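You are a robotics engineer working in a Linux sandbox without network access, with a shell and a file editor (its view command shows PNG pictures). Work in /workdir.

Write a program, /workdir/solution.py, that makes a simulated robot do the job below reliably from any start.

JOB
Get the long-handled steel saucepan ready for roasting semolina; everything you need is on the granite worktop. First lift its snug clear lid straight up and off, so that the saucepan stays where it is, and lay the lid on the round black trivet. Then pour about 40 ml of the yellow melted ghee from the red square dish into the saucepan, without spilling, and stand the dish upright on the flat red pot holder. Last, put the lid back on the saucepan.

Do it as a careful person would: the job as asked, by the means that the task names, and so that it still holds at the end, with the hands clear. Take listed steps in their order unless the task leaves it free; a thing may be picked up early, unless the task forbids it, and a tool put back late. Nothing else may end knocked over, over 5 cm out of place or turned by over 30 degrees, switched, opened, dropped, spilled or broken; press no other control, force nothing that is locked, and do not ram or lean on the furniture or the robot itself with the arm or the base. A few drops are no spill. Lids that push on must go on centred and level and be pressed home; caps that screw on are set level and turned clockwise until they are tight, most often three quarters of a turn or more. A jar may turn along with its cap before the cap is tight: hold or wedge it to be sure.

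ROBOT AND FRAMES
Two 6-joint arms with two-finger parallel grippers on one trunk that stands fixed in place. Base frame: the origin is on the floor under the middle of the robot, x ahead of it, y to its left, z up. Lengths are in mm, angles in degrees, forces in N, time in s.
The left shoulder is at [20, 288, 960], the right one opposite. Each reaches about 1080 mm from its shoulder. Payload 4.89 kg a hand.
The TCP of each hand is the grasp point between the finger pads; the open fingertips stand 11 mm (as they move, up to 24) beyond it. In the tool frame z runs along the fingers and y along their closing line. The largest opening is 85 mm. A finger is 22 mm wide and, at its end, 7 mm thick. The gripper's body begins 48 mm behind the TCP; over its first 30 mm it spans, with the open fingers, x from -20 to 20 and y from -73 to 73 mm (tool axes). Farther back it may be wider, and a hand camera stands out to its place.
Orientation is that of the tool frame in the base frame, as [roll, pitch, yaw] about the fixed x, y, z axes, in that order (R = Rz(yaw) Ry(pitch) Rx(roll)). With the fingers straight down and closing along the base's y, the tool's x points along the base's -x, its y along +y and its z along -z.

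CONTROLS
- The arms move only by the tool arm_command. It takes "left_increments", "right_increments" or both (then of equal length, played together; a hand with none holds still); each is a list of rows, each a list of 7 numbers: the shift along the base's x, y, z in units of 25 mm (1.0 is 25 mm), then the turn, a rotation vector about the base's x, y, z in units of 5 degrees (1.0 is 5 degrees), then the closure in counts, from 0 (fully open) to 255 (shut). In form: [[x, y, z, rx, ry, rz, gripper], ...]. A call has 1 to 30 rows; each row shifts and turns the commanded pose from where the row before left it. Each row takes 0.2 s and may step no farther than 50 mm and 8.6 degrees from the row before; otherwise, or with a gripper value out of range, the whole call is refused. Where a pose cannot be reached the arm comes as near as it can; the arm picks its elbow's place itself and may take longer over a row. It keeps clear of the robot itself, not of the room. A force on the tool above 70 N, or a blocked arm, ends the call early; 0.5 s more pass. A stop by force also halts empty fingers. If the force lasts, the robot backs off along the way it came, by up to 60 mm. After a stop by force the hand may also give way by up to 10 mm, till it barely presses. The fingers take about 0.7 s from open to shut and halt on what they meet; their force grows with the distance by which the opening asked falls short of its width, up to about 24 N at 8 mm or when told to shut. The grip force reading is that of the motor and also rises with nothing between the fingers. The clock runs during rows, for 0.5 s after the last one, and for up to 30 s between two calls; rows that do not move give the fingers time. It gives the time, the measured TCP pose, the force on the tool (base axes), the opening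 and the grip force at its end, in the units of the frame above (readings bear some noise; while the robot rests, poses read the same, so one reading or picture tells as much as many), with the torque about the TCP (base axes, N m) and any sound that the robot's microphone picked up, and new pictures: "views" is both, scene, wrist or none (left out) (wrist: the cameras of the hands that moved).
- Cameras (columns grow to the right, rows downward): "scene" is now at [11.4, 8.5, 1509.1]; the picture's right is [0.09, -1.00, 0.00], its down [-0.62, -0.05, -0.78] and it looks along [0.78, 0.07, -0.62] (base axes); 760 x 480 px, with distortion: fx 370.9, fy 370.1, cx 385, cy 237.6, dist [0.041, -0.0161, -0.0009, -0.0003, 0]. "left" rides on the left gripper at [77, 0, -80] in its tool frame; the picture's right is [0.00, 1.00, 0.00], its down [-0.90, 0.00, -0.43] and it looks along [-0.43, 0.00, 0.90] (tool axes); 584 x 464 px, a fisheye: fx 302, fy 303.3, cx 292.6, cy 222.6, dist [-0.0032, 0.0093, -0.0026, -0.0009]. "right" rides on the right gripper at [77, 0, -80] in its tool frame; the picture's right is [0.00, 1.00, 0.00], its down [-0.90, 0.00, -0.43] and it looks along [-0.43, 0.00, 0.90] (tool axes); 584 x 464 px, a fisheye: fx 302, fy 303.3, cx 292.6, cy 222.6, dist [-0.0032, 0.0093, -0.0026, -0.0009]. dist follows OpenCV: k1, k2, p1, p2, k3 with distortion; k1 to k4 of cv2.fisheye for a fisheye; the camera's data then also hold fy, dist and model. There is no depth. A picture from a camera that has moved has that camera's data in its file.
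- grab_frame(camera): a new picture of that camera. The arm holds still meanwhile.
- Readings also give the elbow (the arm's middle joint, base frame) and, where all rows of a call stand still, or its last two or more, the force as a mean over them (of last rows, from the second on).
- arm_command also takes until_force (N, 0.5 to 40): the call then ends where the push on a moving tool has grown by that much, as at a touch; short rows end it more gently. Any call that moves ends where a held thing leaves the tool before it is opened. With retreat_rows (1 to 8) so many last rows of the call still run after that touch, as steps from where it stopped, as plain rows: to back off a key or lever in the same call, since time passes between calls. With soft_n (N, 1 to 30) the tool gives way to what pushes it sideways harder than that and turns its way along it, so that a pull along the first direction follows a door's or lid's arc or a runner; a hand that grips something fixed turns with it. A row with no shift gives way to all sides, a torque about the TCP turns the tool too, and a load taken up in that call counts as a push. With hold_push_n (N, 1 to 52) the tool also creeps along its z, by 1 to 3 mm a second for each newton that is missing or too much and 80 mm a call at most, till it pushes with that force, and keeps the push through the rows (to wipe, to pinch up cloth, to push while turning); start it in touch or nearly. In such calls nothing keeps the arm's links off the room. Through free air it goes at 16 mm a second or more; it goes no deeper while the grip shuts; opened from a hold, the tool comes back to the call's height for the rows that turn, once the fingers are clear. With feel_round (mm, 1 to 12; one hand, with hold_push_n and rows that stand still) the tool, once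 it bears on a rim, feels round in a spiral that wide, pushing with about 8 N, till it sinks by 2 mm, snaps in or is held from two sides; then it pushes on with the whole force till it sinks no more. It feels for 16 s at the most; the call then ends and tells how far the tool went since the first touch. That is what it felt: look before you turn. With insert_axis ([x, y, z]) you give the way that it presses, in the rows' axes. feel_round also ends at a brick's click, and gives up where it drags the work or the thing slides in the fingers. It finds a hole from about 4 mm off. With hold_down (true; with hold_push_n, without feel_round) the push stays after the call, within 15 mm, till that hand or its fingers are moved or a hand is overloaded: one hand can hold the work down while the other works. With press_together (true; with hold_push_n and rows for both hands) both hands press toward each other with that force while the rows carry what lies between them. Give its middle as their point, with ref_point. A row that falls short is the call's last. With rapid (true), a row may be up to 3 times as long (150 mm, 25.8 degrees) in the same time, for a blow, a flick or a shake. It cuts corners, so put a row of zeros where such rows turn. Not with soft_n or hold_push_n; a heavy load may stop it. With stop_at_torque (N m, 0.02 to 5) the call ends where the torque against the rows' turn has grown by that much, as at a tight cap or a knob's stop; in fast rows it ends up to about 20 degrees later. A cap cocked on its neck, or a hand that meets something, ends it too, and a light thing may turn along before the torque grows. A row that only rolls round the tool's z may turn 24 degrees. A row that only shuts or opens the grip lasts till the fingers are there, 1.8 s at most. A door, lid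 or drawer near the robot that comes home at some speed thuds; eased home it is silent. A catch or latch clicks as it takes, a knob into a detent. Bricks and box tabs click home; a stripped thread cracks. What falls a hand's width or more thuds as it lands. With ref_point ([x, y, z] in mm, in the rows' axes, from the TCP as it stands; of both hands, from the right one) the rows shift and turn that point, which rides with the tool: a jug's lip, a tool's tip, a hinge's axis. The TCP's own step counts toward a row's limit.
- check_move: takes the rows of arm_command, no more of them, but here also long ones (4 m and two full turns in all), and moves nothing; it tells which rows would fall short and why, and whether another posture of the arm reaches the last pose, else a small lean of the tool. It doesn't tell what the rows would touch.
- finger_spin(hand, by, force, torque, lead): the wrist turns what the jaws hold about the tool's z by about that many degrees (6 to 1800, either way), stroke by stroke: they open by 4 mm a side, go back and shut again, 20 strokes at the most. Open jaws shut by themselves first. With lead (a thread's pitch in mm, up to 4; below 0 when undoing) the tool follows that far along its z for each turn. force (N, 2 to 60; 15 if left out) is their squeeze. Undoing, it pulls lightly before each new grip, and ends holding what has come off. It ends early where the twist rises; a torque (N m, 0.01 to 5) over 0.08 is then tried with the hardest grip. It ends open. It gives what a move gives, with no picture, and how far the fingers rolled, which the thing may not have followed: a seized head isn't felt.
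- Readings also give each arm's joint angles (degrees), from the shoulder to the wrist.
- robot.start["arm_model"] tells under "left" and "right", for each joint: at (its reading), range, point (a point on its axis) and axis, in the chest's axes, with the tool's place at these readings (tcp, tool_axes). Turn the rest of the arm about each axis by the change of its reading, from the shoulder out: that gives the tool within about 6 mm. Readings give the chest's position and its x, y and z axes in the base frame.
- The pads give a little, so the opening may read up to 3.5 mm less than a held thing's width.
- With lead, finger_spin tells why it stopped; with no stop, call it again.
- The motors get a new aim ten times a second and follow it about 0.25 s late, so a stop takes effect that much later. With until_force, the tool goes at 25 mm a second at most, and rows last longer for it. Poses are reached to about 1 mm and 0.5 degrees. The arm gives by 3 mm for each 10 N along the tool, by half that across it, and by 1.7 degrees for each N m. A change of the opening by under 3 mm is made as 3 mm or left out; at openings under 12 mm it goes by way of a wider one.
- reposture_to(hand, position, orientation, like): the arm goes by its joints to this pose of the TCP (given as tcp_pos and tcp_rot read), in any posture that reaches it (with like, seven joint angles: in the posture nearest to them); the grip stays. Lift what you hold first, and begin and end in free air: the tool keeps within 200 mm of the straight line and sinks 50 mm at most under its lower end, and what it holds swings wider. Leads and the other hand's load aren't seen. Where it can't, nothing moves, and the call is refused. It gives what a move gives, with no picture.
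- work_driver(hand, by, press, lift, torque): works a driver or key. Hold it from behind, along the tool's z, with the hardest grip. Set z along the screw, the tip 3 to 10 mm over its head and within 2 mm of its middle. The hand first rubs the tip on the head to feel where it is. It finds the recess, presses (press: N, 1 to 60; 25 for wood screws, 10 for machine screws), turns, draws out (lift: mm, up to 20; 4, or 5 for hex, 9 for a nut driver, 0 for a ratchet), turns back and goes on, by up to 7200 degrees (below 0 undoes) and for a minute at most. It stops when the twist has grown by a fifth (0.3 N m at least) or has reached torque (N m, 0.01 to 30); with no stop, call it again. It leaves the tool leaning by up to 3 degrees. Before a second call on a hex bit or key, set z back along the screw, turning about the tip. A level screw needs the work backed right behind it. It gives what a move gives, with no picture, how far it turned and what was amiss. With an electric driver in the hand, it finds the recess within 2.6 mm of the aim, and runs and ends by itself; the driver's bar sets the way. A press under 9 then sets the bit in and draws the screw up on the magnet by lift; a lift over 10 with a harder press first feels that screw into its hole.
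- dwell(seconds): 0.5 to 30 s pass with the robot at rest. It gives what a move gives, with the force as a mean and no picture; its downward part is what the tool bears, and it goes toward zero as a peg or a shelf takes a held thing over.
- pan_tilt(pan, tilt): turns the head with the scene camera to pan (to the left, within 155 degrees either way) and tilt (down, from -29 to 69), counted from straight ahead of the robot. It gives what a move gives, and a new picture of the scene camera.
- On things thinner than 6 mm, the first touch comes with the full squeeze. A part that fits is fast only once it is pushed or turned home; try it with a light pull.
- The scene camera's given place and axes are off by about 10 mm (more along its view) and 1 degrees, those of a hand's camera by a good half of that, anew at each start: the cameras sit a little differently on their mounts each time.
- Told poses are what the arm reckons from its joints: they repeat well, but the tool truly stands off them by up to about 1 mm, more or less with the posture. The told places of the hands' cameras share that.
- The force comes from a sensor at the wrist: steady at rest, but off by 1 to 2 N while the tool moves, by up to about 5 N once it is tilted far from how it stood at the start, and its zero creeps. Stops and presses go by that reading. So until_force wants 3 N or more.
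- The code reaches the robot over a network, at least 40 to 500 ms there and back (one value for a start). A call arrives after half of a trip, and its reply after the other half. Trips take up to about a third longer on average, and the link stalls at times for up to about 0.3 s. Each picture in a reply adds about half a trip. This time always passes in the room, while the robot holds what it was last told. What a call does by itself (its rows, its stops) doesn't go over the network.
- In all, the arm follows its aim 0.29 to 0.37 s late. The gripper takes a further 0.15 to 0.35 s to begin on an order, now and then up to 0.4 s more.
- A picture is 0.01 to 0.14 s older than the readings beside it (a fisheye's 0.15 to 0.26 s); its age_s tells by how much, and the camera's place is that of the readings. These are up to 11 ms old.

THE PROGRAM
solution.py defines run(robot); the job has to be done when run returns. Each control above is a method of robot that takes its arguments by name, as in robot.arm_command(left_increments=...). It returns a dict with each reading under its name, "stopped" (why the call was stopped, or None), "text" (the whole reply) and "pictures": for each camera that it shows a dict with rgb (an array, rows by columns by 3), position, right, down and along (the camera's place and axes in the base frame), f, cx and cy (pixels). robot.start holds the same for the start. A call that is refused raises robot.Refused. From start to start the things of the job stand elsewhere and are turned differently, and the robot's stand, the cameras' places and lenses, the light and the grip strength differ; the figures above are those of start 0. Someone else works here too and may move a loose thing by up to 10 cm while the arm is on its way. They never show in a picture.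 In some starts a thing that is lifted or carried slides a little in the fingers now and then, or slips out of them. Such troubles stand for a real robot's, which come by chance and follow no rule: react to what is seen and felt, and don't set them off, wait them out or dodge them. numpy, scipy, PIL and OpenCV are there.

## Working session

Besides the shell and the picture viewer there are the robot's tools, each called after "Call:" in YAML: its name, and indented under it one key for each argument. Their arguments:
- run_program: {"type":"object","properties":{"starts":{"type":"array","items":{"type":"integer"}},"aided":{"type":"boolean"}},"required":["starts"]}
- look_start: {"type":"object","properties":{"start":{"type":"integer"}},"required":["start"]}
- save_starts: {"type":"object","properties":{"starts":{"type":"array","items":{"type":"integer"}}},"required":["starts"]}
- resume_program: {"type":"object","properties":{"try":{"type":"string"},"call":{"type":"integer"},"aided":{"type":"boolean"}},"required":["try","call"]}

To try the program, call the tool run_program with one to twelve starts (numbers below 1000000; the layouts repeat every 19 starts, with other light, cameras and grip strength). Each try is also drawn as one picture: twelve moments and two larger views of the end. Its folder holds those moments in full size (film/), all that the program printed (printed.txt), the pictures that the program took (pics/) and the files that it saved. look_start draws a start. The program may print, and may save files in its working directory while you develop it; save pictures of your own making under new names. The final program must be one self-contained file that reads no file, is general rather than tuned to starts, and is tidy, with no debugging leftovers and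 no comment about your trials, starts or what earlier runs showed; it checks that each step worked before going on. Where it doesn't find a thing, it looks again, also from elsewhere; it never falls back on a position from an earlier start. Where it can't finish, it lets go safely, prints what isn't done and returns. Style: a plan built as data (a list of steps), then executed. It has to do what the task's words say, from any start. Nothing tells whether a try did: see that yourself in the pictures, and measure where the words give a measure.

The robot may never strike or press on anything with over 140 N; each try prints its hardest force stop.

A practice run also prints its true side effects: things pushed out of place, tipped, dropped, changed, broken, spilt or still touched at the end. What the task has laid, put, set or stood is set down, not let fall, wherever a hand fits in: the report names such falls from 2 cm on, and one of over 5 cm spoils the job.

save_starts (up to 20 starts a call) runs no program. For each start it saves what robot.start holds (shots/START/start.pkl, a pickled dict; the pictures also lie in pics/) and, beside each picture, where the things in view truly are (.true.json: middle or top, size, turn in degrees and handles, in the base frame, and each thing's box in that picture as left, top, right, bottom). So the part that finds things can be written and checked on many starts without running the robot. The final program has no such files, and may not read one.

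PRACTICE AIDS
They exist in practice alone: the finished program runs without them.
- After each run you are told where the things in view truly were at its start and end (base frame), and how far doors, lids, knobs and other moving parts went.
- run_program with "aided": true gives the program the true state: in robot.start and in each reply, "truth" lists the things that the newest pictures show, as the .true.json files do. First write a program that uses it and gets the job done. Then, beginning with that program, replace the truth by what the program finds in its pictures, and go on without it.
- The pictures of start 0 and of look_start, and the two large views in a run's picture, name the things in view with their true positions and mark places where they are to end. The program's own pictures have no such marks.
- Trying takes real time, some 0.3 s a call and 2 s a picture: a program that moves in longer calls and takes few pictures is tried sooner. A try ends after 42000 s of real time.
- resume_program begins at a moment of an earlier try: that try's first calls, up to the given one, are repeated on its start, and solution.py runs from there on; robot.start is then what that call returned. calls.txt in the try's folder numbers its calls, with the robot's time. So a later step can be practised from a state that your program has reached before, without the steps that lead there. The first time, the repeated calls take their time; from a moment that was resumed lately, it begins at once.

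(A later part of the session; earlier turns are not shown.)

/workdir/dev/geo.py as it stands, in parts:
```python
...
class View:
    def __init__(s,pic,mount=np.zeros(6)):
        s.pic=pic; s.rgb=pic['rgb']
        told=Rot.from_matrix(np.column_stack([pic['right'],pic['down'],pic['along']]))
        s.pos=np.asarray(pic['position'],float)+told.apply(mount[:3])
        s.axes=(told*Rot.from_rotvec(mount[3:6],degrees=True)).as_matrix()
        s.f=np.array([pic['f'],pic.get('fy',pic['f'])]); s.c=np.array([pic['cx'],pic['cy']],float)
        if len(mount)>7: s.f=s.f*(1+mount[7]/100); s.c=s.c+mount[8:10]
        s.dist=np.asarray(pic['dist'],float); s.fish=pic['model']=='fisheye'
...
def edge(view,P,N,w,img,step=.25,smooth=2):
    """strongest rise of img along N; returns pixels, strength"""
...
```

View /workdir/v.png

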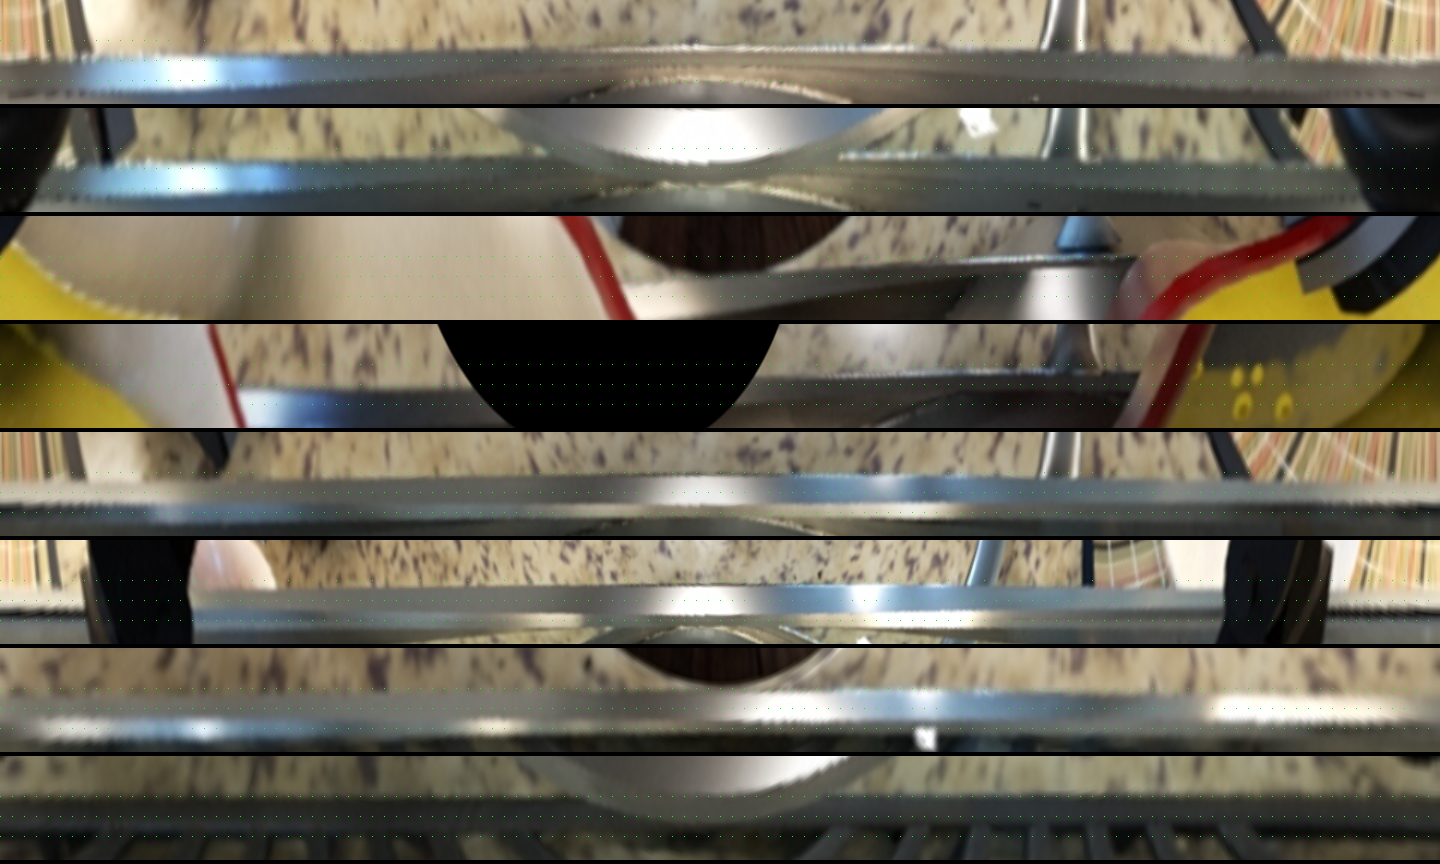

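```bash
cd /workdir; cat > dev/p1.py <<'E'
"""Lid off the saucepan, 40 ml of ghee in, dish onto the pot holder, lid back on.

The left hand moves the lid by its knob. The right hand holds the dish by one wall and pours over
a corner; the amount is measured by the level of the ghee in the dish. Lengths are in mm, angles
in degrees, volumes in ml.
"""
from collections import namedtuple
from itertools import combinations, product

import cv2
import numpy as np
from scipy.ndimage import gaussian_filter1d
from scipy.optimize import brentq, least_squares
from scipy.spatial.transform import Rotation

# ---------------------------------------------------------------- measures of the things

WORKTOP_Z = 900.0
TRIVET_TOP_Z = WORKTOP_Z + 18
HOLDER_TOP_Z = WORKTOP_Z + 12
HOLDER_SIDES = (150.0, 210.0)        # both sides of the pot holder lie in this range
PAN_RIM_Z = WORKTOP_Z + 95
PAN_RADIUS = 88.5
HANDLE_END = 257.0                   # from the middle of the pan
HANDLE_Z = WORKTOP_Z + 90

# The lid's frame lies in the middle of its outer edge.
LID_RADIUS = 90.0
LID_SKIRT = 11.0
LID_SEATED_Z = WORKTOP_Z + 97
KNOB_TOP = 47.0
KNOB_WIDTH = 41.0

# The dish's frame lies in the middle of its rim; its walls are a rounded square that narrows downward.
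DISH_HEIGHT = 51.7
DISH_DEPTH = 48.0
DISH_HALF_WIDTH = 50.2               # inside, at the rim
DISH_WALL = 3.6
DISH_SLOPE = 0.194
DISH_SQUARENESS = 4.85

UP = np.array([0.0, 0.0, 1.0])


class Fault(Exception):
    """A step did not go as it should."""


# ---------------------------------------------------------------- geometry

def turn(axes, angles):
    return Rotation.from_euler(axes, angles, degrees=True)


def heading_of(vector):
    return float(np.degrees(np.arctan2(vector[1], vector[0])))


def direction(heading):
    return turn("z", heading).apply([1.0, 0.0, 0.0])


def apart(a, b):
    """Level distance between two points."""
    return float(np.hypot(a[0] - b[0], a[1] - b[1]))


class Pose:
    """A frame: its origin p and its rotation r."""

    def __init__(self, p=(0, 0, 0), r=None):
        self.p = np.array(p, float)
        self.r = Rotation.identity() if r is None else r

    def __matmul__(self, other):
        return Pose(self.apply(other.p), self.r * other.r)

    def inv(self):
        return Pose(-self.r.inv().apply(self.p), self.r.inv())

    def apply(self, points):
        return np.asarray(points, float) @ self.r.as_matrix().T + self.p

    def moved(self, shift):
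        return Pose(self.p + shift, self.r)

    def at_height(self, z):
        return Pose([self.p[0], self.p[1], z], self.r)

    def step_to(self, other):
        """Shift and rotation vector that lead to the other pose."""
        return other.p - self.p, (other.r * self.r.inv()).as_rotvec(degrees=True)

    @property
    def tilt(self):
        return float(np.degrees(np.arccos(np.clip(self.r.apply(UP)[2], -1, 1))))

    @property
    def yaw(self):
        return heading_of(self.r.apply([1.0, 0.0, 0.0]))


def square_norm(points, squareness=DISH_SQUARENESS):
    """Half the width of the rounded square (squareness 2: circle) through each point."""
    return (abs(points[..., 0]) ** squareness + abs(points[..., 1]) ** squareness) ** (1 / squareness)


def unit_ring(count, squareness=2.0):
    angles = np.linspace(0, 2 * np.pi, count, endpoint=False)
    points = np.stack([np.cos(angles), np.sin(angles), 0 * angles], -1)
    return points / square_norm(points, squareness)[:, None]


def level_grid(centre, reach, step):
    """Points on a level square around the centre; rows run along x, columns along y."""
    ticks = np.arange(-reach, reach + step / 2, step)
    x, y = np.meshgrid(ticks, ticks, indexing="ij")
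    return np.stack([x, y, 0 * x], -1) + centre


Outline = namedtuple("Outline", "size squareness")
LID_EDGE = Outline(LID_RADIUS, 2.0)
PAN_EDGE = Outline(PAN_RADIUS, 2.0)
DISH_EDGE = Outline(DISH_HALF_WIDTH, DISH_SQUARENESS)


# ---------------------------------------------------------------- pictures

class View:
    """A picture with its camera. mount: the camera's shift and turn against its told place."""

    def __init__(self, picture, mount=(0, 0, 0, 0, 0, 0)):
        axes = np.column_stack([picture["right"], picture["down"], picture["along"]])
        told = Pose(picture["position"], Rotation.from_matrix(axes))
        self.camera = told @ Pose(mount[:3], Rotation.from_rotvec(mount[3:], degrees=True))
        self.focal = np.array([picture["f"], picture.get("fy", picture["f"])])
        self.centre = np.array([picture["cx"], picture["cy"]])
        self.dist = np.append(picture.get("dist", []), np.zeros(5))
        self.fisheye = picture.get("model") == "fisheye"
        self.rgb = np.asarray(picture["rgb"], np.float32)

    def _stretch(self, angle):
        k, a = self.dist, angle * angle
        return 1 + a * (k[0] + a * (k[1] + a * (k[2] + a * k[3])))

    def pixels(self, points):
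        x, y, z = np.moveaxis(self.camera.inv().apply(points), -1, 0)
        off_axis = np.maximum(np.hypot(x, y), 1e-9)
        angle = np.arctan2(off_axis, z)
        if self.fisheye:
            scale = angle * self._stretch(angle) / off_axis
            x, y = x * scale, y * scale
        else:
            k, z = self.dist, np.maximum(z, 0.3 * off_axis)
            x, y = x / z, y / z
            r = x * x + y * y
            scale = 1 + r * (k[0] + r * (k[1] + r * k[4]))
            x, y = (x * scale + 2 * k[2] * x * y + k[3] * (r + 2 * x * x),
                    y * scale + 2 * k[3] * x * y + k[2] * (r + 2 * y * y))
        return np.where((angle < 1.02)[..., None], np.stack([x, y], -1) * self.focal + self.centre, -9.0)

    def rays(self, pixels):
        """Directions in the base frame of a hand camera's pixels."""
        xy = (pixels - self.centre) / self.focal
        radius = angle = np.maximum(np.linalg.norm(xy, axis=-1, keepdims=True), 1e-9)
        for _ in range(4):
            angle = radius / self._stretch(angle)
        return self.camera.r.apply(np.hstack([xy * np.sin(angle) / radius, np.cos(angle)]))

    def sample(self, image, points):
        """The image's values at points of the room; NaN outside the picture."""
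        pixels = self.pixels(points).astype(np.float32)
        table = pixels.reshape(pixels.shape[0], -1, 2)
        values = cv2.remap(image, table, None, cv2.INTER_LINEAR, borderValue=(np.nan,) * 4)
        return values.reshape(pixels.shape[:-1] + image.shape[2:])

    def tones(self, blur=0.5):
        """Logarithms of the colours, whose differences don't depend on the exposure."""
        return np.log(cv2.GaussianBlur(self.rgb, (0, 0), blur) + 20)

    def excess(self, channel, over, blur=0.7):
        """By how much one colour channel outweighs another, from -1 to 1."""
        rgb = cv2.GaussianBlur(self.rgb, (0, 0), blur)
        return (rgb[..., channel] - rgb[..., over]) / (rgb[..., channel] + rgb[..., over] + 15)


def meet_plane(origin, rays, frame):
    """Where rays meet the xy plane of a frame, in that frame."""
    origin, rays = frame.inv().apply(origin), frame.r.inv().apply(rays)
    return origin - rays * (origin[2] / rays[:, 2:])


# ---------------------------------------------------------------- calibration of a hand camera

def match_patches(first, second, slack, half=14):
    """Pairs of places where patches of two top views of the worktop look alike."""
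    pairs, border = [], half + slack
    for i, j in product(range(border, len(first) - border, 20), repeat=2):
        patch = first[i - half:i + half + 1, j - half:j + half + 1]
        if patch.std() < 0.015:
            continue
        around = second[i - border:i + border + 1, j - border:j + border + 1]
        match = cv2.matchTemplate(around, patch, cv2.TM_CCOEFF_NORMED)
        a, b = np.unravel_index(match.argmax(), match.shape)
        if match[a, b] < 0.8 or not (0 < a < 2 * slack and 0 < b < 2 * slack):
            continue
        before, after = match[[a - 1, a], [b, b - 1]], match[[a + 1, a], [b, b + 1]]
        bend = before + after - 2 * match[a, b]
        if bend.max() < -0.02:
            pairs.append([[i, j], np.array([i + a, j + b]) - slack + (before - after) / (2 * bend)])
    return np.array(pairs, float).reshape(-1, 2, 2)


def calibrate_mount(pictures, centre):
    """The mount with which the granite's speckles coincide in pictures from several sides."""
    worktop = Pose([0, 0, WORKTOP_Z])
    grid = level_grid([centre[0], centre[1], WORKTOP_Z], 260, 1.0)
    mount = np.zeros(6)
    for slack in (24, 4):
        views = [View(picture, mount) for picture in pictures]
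        tops = [view.sample(view.tones()[..., 1].copy(), grid) for view in views]
        tops = [np.nan_to_num(cv2.GaussianBlur(t, (0, 0), 1) - cv2.GaussianBlur(t, (0, 0), 6)) for t in tops]
        sightings = []
        for pair in combinations(range(len(views)), 2):
            places = match_patches(tops[pair[0]], tops[pair[1]], slack)
            points = np.pad(places, [(0, 0), (0, 0), (0, 1)]) + grid[0, 0]
            if len(points):
                sightings.append([(k, views[k].camera.r.inv().apply(views[k].rays(views[k].pixels(p))))
                                  for k, p in zip(pair, points.swapaxes(0, 1))])

        def misfit(change):
            cameras = [view.camera @ Pose(change[:3], Rotation.from_rotvec(change[3:], degrees=True))
                       for view in views]
            places = [[meet_plane(cameras[k].p, cameras[k].r.apply(rays), worktop) for k, rays in pair]
                      for pair in sightings]
            return np.concatenate([(a - b)[:, :2].ravel() for a, b in places]
                                  + [(mount + change) / [20, 20, 20, 2, 2, 2]])

        fit = least_squares(misfit, np.zeros(6), loss="soft_l1", f_scale=0.5)
        fit = least_squares(misfit, fit.x, loss="cauchy", f_scale=0.5)
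        mount = mount + fit.x
    if np.sum(abs(fit.fun) < 0.7) < max(150, 0.6 * len(fit.fun)):
        raise Fault("the pictures of the worktop don't match")
    return mount


# ---------------------------------------------------------------- finding things

def best_place(score, centre, reach, step):
    """The point on a level square that scores highest, and its score."""
    for grid_reach, grid_step in ((reach, step), (step, step / 4)):
        places = level_grid(centre, grid_reach, grid_step).reshape(-1, 3)
        scores = np.concatenate([score(places[i:i + 2000, None]) for i in range(0, len(places), 2000)])
        centre = places[scores.argmax()]
    return centre, float(scores.max())


def capped_mean(values, low, high):
    """Mean over the last axis in which no single value counts much, and unseen ones count as 0."""
    return np.clip(np.nan_to_num(values), low, high).mean(-1)


def rim_score(view, tones, places, radius, gap):
    """How plainly the colour changes across a level circle around each place."""
    ring = unit_ring(72)
    change = view.sample(tones, places + ring * (radius + gap)) - view.sample(tones, places + ring * (radius - gap))
    by_arc = change.reshape(len(places), -1, 3, 3).mean(2)
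    return capped_mean(np.linalg.norm(by_arc, axis=-1), 0, 0.6)


def fit_outline(view, image, outline, pose, freedom, windows=(6, 3, 1.5)):
    """Fits an outline to the edges near it. A grey image must darken outward across the edge.

    freedom: how far the pose is expected to shift along and turn about its own axes.
    Returns the pose and the share of the outline that lies on an edge.
    """
    arcs = unit_ring(72 * 5, outline.squareness).reshape(72, 5, 3)
    start, change, step = pose, np.zeros(6), 0.25

    def changed(by):
        by = by * freedom
        return start @ Pose(by[:3], Rotation.from_rotvec(by[3:], degrees=True))

    for window in windows:
        sizes = outline.size + np.arange(-window - 1, window + 1.1, step)
        profile = view.sample(image, pose.apply(arcs[..., None, :] * sizes[:, None])).mean(1)
        slope = gaussian_filter1d(profile, 2, axis=1, order=1, mode="nearest") / step
        strength = np.nan_to_num(np.linalg.norm(slope, axis=-1) if image.ndim == 3 else -slope)
        peak = strength[:, 3:-3].argmax(1) + 3
        before, top, after = (strength[np.arange(len(arcs)), peak + k] for k in (-1, 0, 1))
        found = (top > 0.05) & (top >= np.maximum(before, after))
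        if found.sum() < 10:
            return pose, 0.0
        size = sizes[peak] + step * (before - after) / np.minimum(2 * (before + after - 2 * top), -1e-9)
        rays = view.rays(view.pixels(pose.apply(arcs[found, 2] * size[found, None])))

        def misfit(by):
            gaps = square_norm(meet_plane(view.camera.p, rays, changed(by)), outline.squareness) - outline.size
            return np.concatenate([np.sign(gaps) * np.sqrt(np.log1p((gaps / (0.25 * window)) ** 2)), by])

        fit = least_squares(misfit, change, method="lm", diff_step=None, x_scale=1.0, max_nfev=150)
        change = fit.x
        pose = changed(change)
    return pose, float(np.sum(abs(fit.fun[:-6]) < 1.2) / len(arcs))


def find_trivet(view, centre, reach):
    """A black ring on the bright worktop."""
    grey, ring = view.tones(0.8).mean(-1), unit_ring(48)

    def score(places):
        return capped_mean(view.sample(grey, places + 98 * ring) - view.sample(grey, places + 85 * ring), -0.5, 1.2)

    place, contrast = best_place(score, [centre[0], centre[1], TRIVET_TOP_Z - 2], reach, 6)
    return Pose(place).at_height(TRIVET_TOP_Z) if contrast > 0.45 else None


def spot_lid(view, centre, reach, avoid=None):
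    """Rough place of a level lid at the centre's height: a steel ring around a dark knob."""
    tones, ring = view.tones(1.0), unit_ring(36)
    grey = tones.mean(-1)
    knob = np.vstack([7 * unit_ring(4), 15 * unit_ring(8)]) + (KNOB_TOP - 3) * UP

    def score(places):
        band = view.sample(grey, places + 86 * ring + UP)
        glass = view.sample(grey, places + 70 * ring + 6 * UP)
        knob_tone = np.nan_to_num(view.sample(grey, places + knob), nan=9).max(-1, keepdims=True)
        total = (capped_mean(band - glass, -0.3, 0.5) + capped_mean(band - knob_tone, -0.5, 0.6)
                 + rim_score(view, tones, places, LID_RADIUS, 4))
        if avoid is not None:
            total *= np.linalg.norm(view.pixels(places[:, 0]) - view.pixels(avoid), axis=-1) > 25
        return total

    place, total = best_place(score, centre, reach, 7)
    return Pose(place) if total > 0.6 else None


def find_lid(view, centre, reach):
    """Exact pose of the lid that lies near the centre."""
    rough = spot_lid(view, centre, reach)
    if rough is None:
        return None
    pose, share = fit_outline(view, view.tones(), LID_EDGE, rough, [8, 8, 8, 3, 3, 0], (7, 4, 2, 1.5))
    return pose if share > 0.5 else None


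def find_pan(view, centre, reach):
    """Middle of the rim of the open saucepan, which may be half hidden."""
    tones = view.tones(1.0)
    rough, _ = best_place(lambda places: rim_score(view, tones, places, PAN_RADIUS, 3),
                          [centre[0], centre[1], PAN_RIM_Z], reach, 4)
    pose, share = fit_outline(view, view.tones(), PAN_EDGE, Pose(rough), [5, 5, 0, 0, 0, 0], (3, 2, 1.5))
    return pose if share > 0.3 else None


def find_handle(views, pan):
    """Heading of the saucepan's handle: a smooth, straight bar that leads away from it."""
    headings = np.arange(-180, 180, 1.0)
    lengths = np.linspace(115, HANDLE_END - 12, 60)
    sideways = np.array([-17.0, -6.0, 0.0, 6.0, 17.0])
    bar = np.stack(np.broadcast_arrays(lengths, sideways[:, None], 0.0), -1)
    points = np.array([Pose(pan.p, turn("z", h)).at_height(HANDLE_Z + 5).apply(bar) for h in headings])
    scores = 0
    for view in views:
        strips = view.sample(view.tones(), points).reshape(len(headings), 5, 6, 10, 3)
        colour, speckle = strips.mean(3), abs(np.diff(strips, axis=3)).mean((3, 4))
        for inner, outer in ((1, 0), (3, 4)):
            scores = scores + capped_mean(np.linalg.norm(colour[:, inner] - colour[:, outer], axis=-1), 0, 0.5)
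            scores = scores + 8 * capped_mean(speckle[:, outer] - speckle[:, 2], -0.04, 0.04)
    return float(headings[np.argmax(scores)])


def spot_dish(view, centre, reach):
    """Rough pose of a level dish at the centre's height: a thin red square with ghee in it."""
    red, yellow = view.excess(0, 1), view.excess(1, 2)
    floor = level_grid(-40 * UP, 30, 15).reshape(-1, 3)

    def ghee(places):
        return capped_mean(view.sample(yellow, places + floor) - 0.35, 0, 0.2) * 5

    def rim(places, ring):
        inside = np.maximum(view.sample(red, places + 43 * ring), 0)
        return capped_mean(view.sample(red, places + (DISH_HALF_WIDTH + DISH_WALL / 2) * ring) - inside, -0.3, 0.3)

    def score(places):
        around = view.sample(red, places + 58 * unit_ring(12)[:, None, None] * np.linspace(0.8, 1.2, 9)[:, None])
        return ghee(places) * (0.1 + capped_mean(around.max(-1).T - 0.15, 0, 0.15) * 6)

    rough, total = best_place(score, centre, reach, 12)
    fits = []
    for yaw in range(-45, 45, 6):
        ring = turn("z", yaw).apply(unit_ring(48, DISH_SQUARENESS))
        fits.append(best_place(lambda places: rim(places, ring), rough, 39, 3) + (yaw,))
    place, contrast, yaw = max(fits, key=lambda fit: fit[1])
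    return Pose(place, turn("z", yaw)) if total > 0.15 and contrast > 0.07 else None


def fit_dish(view, guess, freedom, windows):
    """Exact pose of the dish, by the edge between its white inside and its red rim."""
    green = cv2.GaussianBlur(view.rgb[..., 1], (0, 0), 0.4)
    pose, share = fit_outline(view, green / (cv2.GaussianBlur(green, (0, 0), 12) + 10), DISH_EDGE,
                              guess, freedom, windows)
    return pose if share > 0.45 else None


def find_dish(view, centre, reach):
    rough = spot_dish(view, centre, reach)
    return rough and fit_dish(view, rough, [4, 4, 8, 1, 1, 4], (4, 2.5, 1.5))


def find_holder(view, centre, reach):
    """Middle of the pot holder: a wide red rectangle."""
    step = 3.0
    grid = level_grid([centre[0], centre[1], HOLDER_TOP_Z], reach + 140, step)
    red = np.nan_to_num(view.sample(view.excess(0, 1), grid))
    wide_red = cv2.morphologyEx(cv2.blur(red, (3, 3)), cv2.MORPH_OPEN,
                                cv2.getStructuringElement(cv2.MORPH_ELLIPSE, (13, 13)))
    patches, _ = cv2.findContours((wide_red > max(0.25, 0.7 * wide_red.max())).astype(np.uint8),
                                  cv2.RETR_EXTERNAL, cv2.CHAIN_APPROX_SIMPLE)
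    for patch in sorted(patches, key=cv2.contourArea, reverse=True):
        (column, row), sides, _ = cv2.minAreaRect(patch)
        if all(HOLDER_SIDES[0] < step * side < HOLDER_SIDES[1] for side in sides):
            return Pose(grid[0, 0] + [step * row, step * column, 0])
    return None


# ---------------------------------------------------------------- the ghee

def ghee_volume(level, up=UP):
    """What the dish holds under a surface at this height over its frame; up is in that frame."""
    points = level_grid(np.zeros(3), 50, 1.0)
    bottom = np.maximum(-DISH_DEPTH, (square_norm(points) - DISH_HALF_WIDTH) / DISH_SLOPE)
    top = np.minimum((level - points @ up) / up[2], 0)
    return float(np.maximum(top - bottom, 0).sum() / 1000)


def ghee_level(view, dish):
    """Height over the upright dish's frame at which its walls turn from yellow to white."""
    levels = np.arange(-DISH_DEPTH - 1, -12, 0.2)
    points = unit_ring(180, DISH_SQUARENESS) * (DISH_HALF_WIDTH + DISH_SLOPE * levels)[:, None, None]
    up = dish.r.inv().apply(UP)
    points[..., 2] = (levels[:, None] - points @ up) / up[2]
    eye = dish.inv().apply(view.camera.p)
    entry = points + (eye - points) * points[..., 2:] / (points[..., 2:] - eye[2])
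    red, _, blue = np.moveaxis(np.nan_to_num(view.sample(view.rgb, dish.apply(points))), -1, 0)
    seen = (square_norm(entry) < DISH_HALF_WIDTH - 3) & (red > 0.5 * np.percentile(red, 80))
    whiteness, gap = blue / (red + 1), 8
    counted = seen[gap:] & seen[:-gap]
    rise = ((whiteness[gap:] - whiteness[:-gap]) * counted).sum(1) / np.maximum(counted.sum(1), 40)
    peak = rise.argmax()
    if rise[peak] < 0.08:
        return None
    weights = np.maximum(rise - 0.6 * rise[peak], 0) * (abs(np.arange(len(rise)) - peak) < 12)
    return float(np.average((levels[gap:] + levels[:-gap]) / 2, weights=weights))
E
cat > dev/data.py <<'E'
import pickle,glob,json,numpy as np
np.set_printoptions(suppress=True,linewidth=170,precision=1)
def load(run,i):
    r=glob.glob(f'/workdir/runs/{run:03d}_*')[0]
    p=pickle.load(open(glob.glob(f'{r}/f{i:03d}_*.pkl')[0],'rb'))
    return list(p['pictures'].values())[0] if 'pictures' in p else p
def shot(s):
    d=pickle.load(open(f'/workdir/shots/{s}/start.pkl','rb')); th={}
    for c in ['left','right','scene']:
        for t in json.load(open(f'/workdir/shots/{s}/pics/000_{c}.true.json'))['things']: th[t['name']]=t
    return d,th
E
cat > t.py <<'E'
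import sys,time; sys.path.insert(0,'dev')
from p1 import *
from data import *
import p1
ob=p1.best_place; last=[]
def bp(*a):
    r=ob(*a); last.append(round(r[1],2)); return r
p1.best_place=bp
def err(p,t): return None if p is None else (p.p-t)[:2].round(0)
for s in map(int,sys.argv[1:]):
    d,th=shot(s); v=View(d['pictures']['scene']); t0=time.time(); last.clear()
    C=np.array([700,0,0.])
    tr=find_trivet(v,C,750); lid=spot_lid(v,C+UP*LID_SEATED_Z,750,tr and tr.p); di=spot_dish(v,C+UP*951.7,750); ho=find_holder(v,C,750)
    print(s,err(tr,th['trivet']['centre']),err(lid,th['saucepan lid']['centre']),err(di,th['red square dish']['centre']),di and round((di.yaw-th['red square dish']['yaw']+45)%90-45),err(ho,th['pot holder']['centre']),lid and find_handle([v],lid)-th['saucepan']['yaw'],last[:3],max(last[3:]),round(time.time()-t0,1))
E
python3 t.py $(seq 0 18)
```

```text
0 [6. 2.] [ 217. -530.] [11. -8.] 2 [ 10. -18.] 18.0 [0.83, 0.83, 0.27] 0.13 1.9
1 [ -8. -10.] [-12.  -6.] [-6. -5.] 2 [ -6. -12.] 100.0 [0.81, 1.09, 0.21] 0.12 1.6
2 [16.  4.] [170. 163.] [4. 0.] -1 [ 2. -4.] -27.0 [0.75, 0.85, 0.18] 0.11 1.6
3 [16.  8.] [309. 255.] [ 1. -2.] 1 [ -4. -11.] 121.0 [0.75, 0.9, 0.21] 0.12 1.7
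4 [-18.  14.] [ 154. -680.] [-7. 24.] 0 [-7. 42.] 18.0 [0.85, 0.9, 0.16] 0.13 1.7
5 [ 1. 29.] [ 573. -787.] [-10.  15.] 3 [-9. 10.] 58.0 [0.83, 0.93, 0.21] 0.12 1.7
6 [-37. -30.] [ 216. -802.] [-26.  -6.] -2 [-35.  -7.] 11.0 [0.74, 0.92, 0.22] 0.16 1.7
7 [22. 16.] [680. 562.] [2. 3.] 0 [9. 5.] -59.0 [0.74, 0.89, 0.3] 0.15 1.7
8 [-28. -35.] [ 133. -701.] [-12. -13.] 4 [-26. -10.] 23.0 [0.83, 0.86, 0.29] 0.13 1.6
9 [-2.  8.] [ 368. -676.] [-1.  9.] 3 [ 7. 22.] 43.0 [0.77, 0.88, 0.21] 0.12 1.6
10 [-23. -30.] [ 149. -582.] [-7.  1.] 5 [-3. 15.] -70.0 [0.74, 0.92, 0.23] 0.11 1.6
11 [   4. -464.] [ 541. -852.] [1. 8.] -1 [-14.   7.] 242.0 [0.66, 0.88, 0.25] 0.11 1.6
12 [ 7. 30.] [371. 392.] [ 0. 23.] -4 [-11.  14.] -238.0 [0.82, 0.88, 0.21] 0.13 1.6
13 [-12.  -5.] [ 153. -692.] [-1. -4.] 2 [  7. -16.] 4.0 [0.83, 0.91, 0.28] 0.1 1.6
14 [-33. -32.] [ 436. -709.] [-24.   1.] 3 [-44.  15.] 246.0 [0.61, 0.96, 0.19] 0.14 1.6
15 [16. 22.] [ 487. -686.] [13. 10.] 0 [17. 16.] -50.0 [0.83, 0.95, 0.21] 0.14 1.5
16 [-3. -9.] [  70. -578.] [-12.  -6.] -3 [-31.   5.] -163.0 [0.93, 0.86, 0.23] 0.14 1.5
17 [  -5. -426.] [ 27. 372.] [-1. 13.] 1 [-28.  19.] 41.0 [0.69, 0.95, 0.16] 0.12 1.5
18 [18. 16.] [ 128. -675.] None None [12. 13.] 24.0 [0.79, 0.87, 0.15] 0.12 1.5
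```

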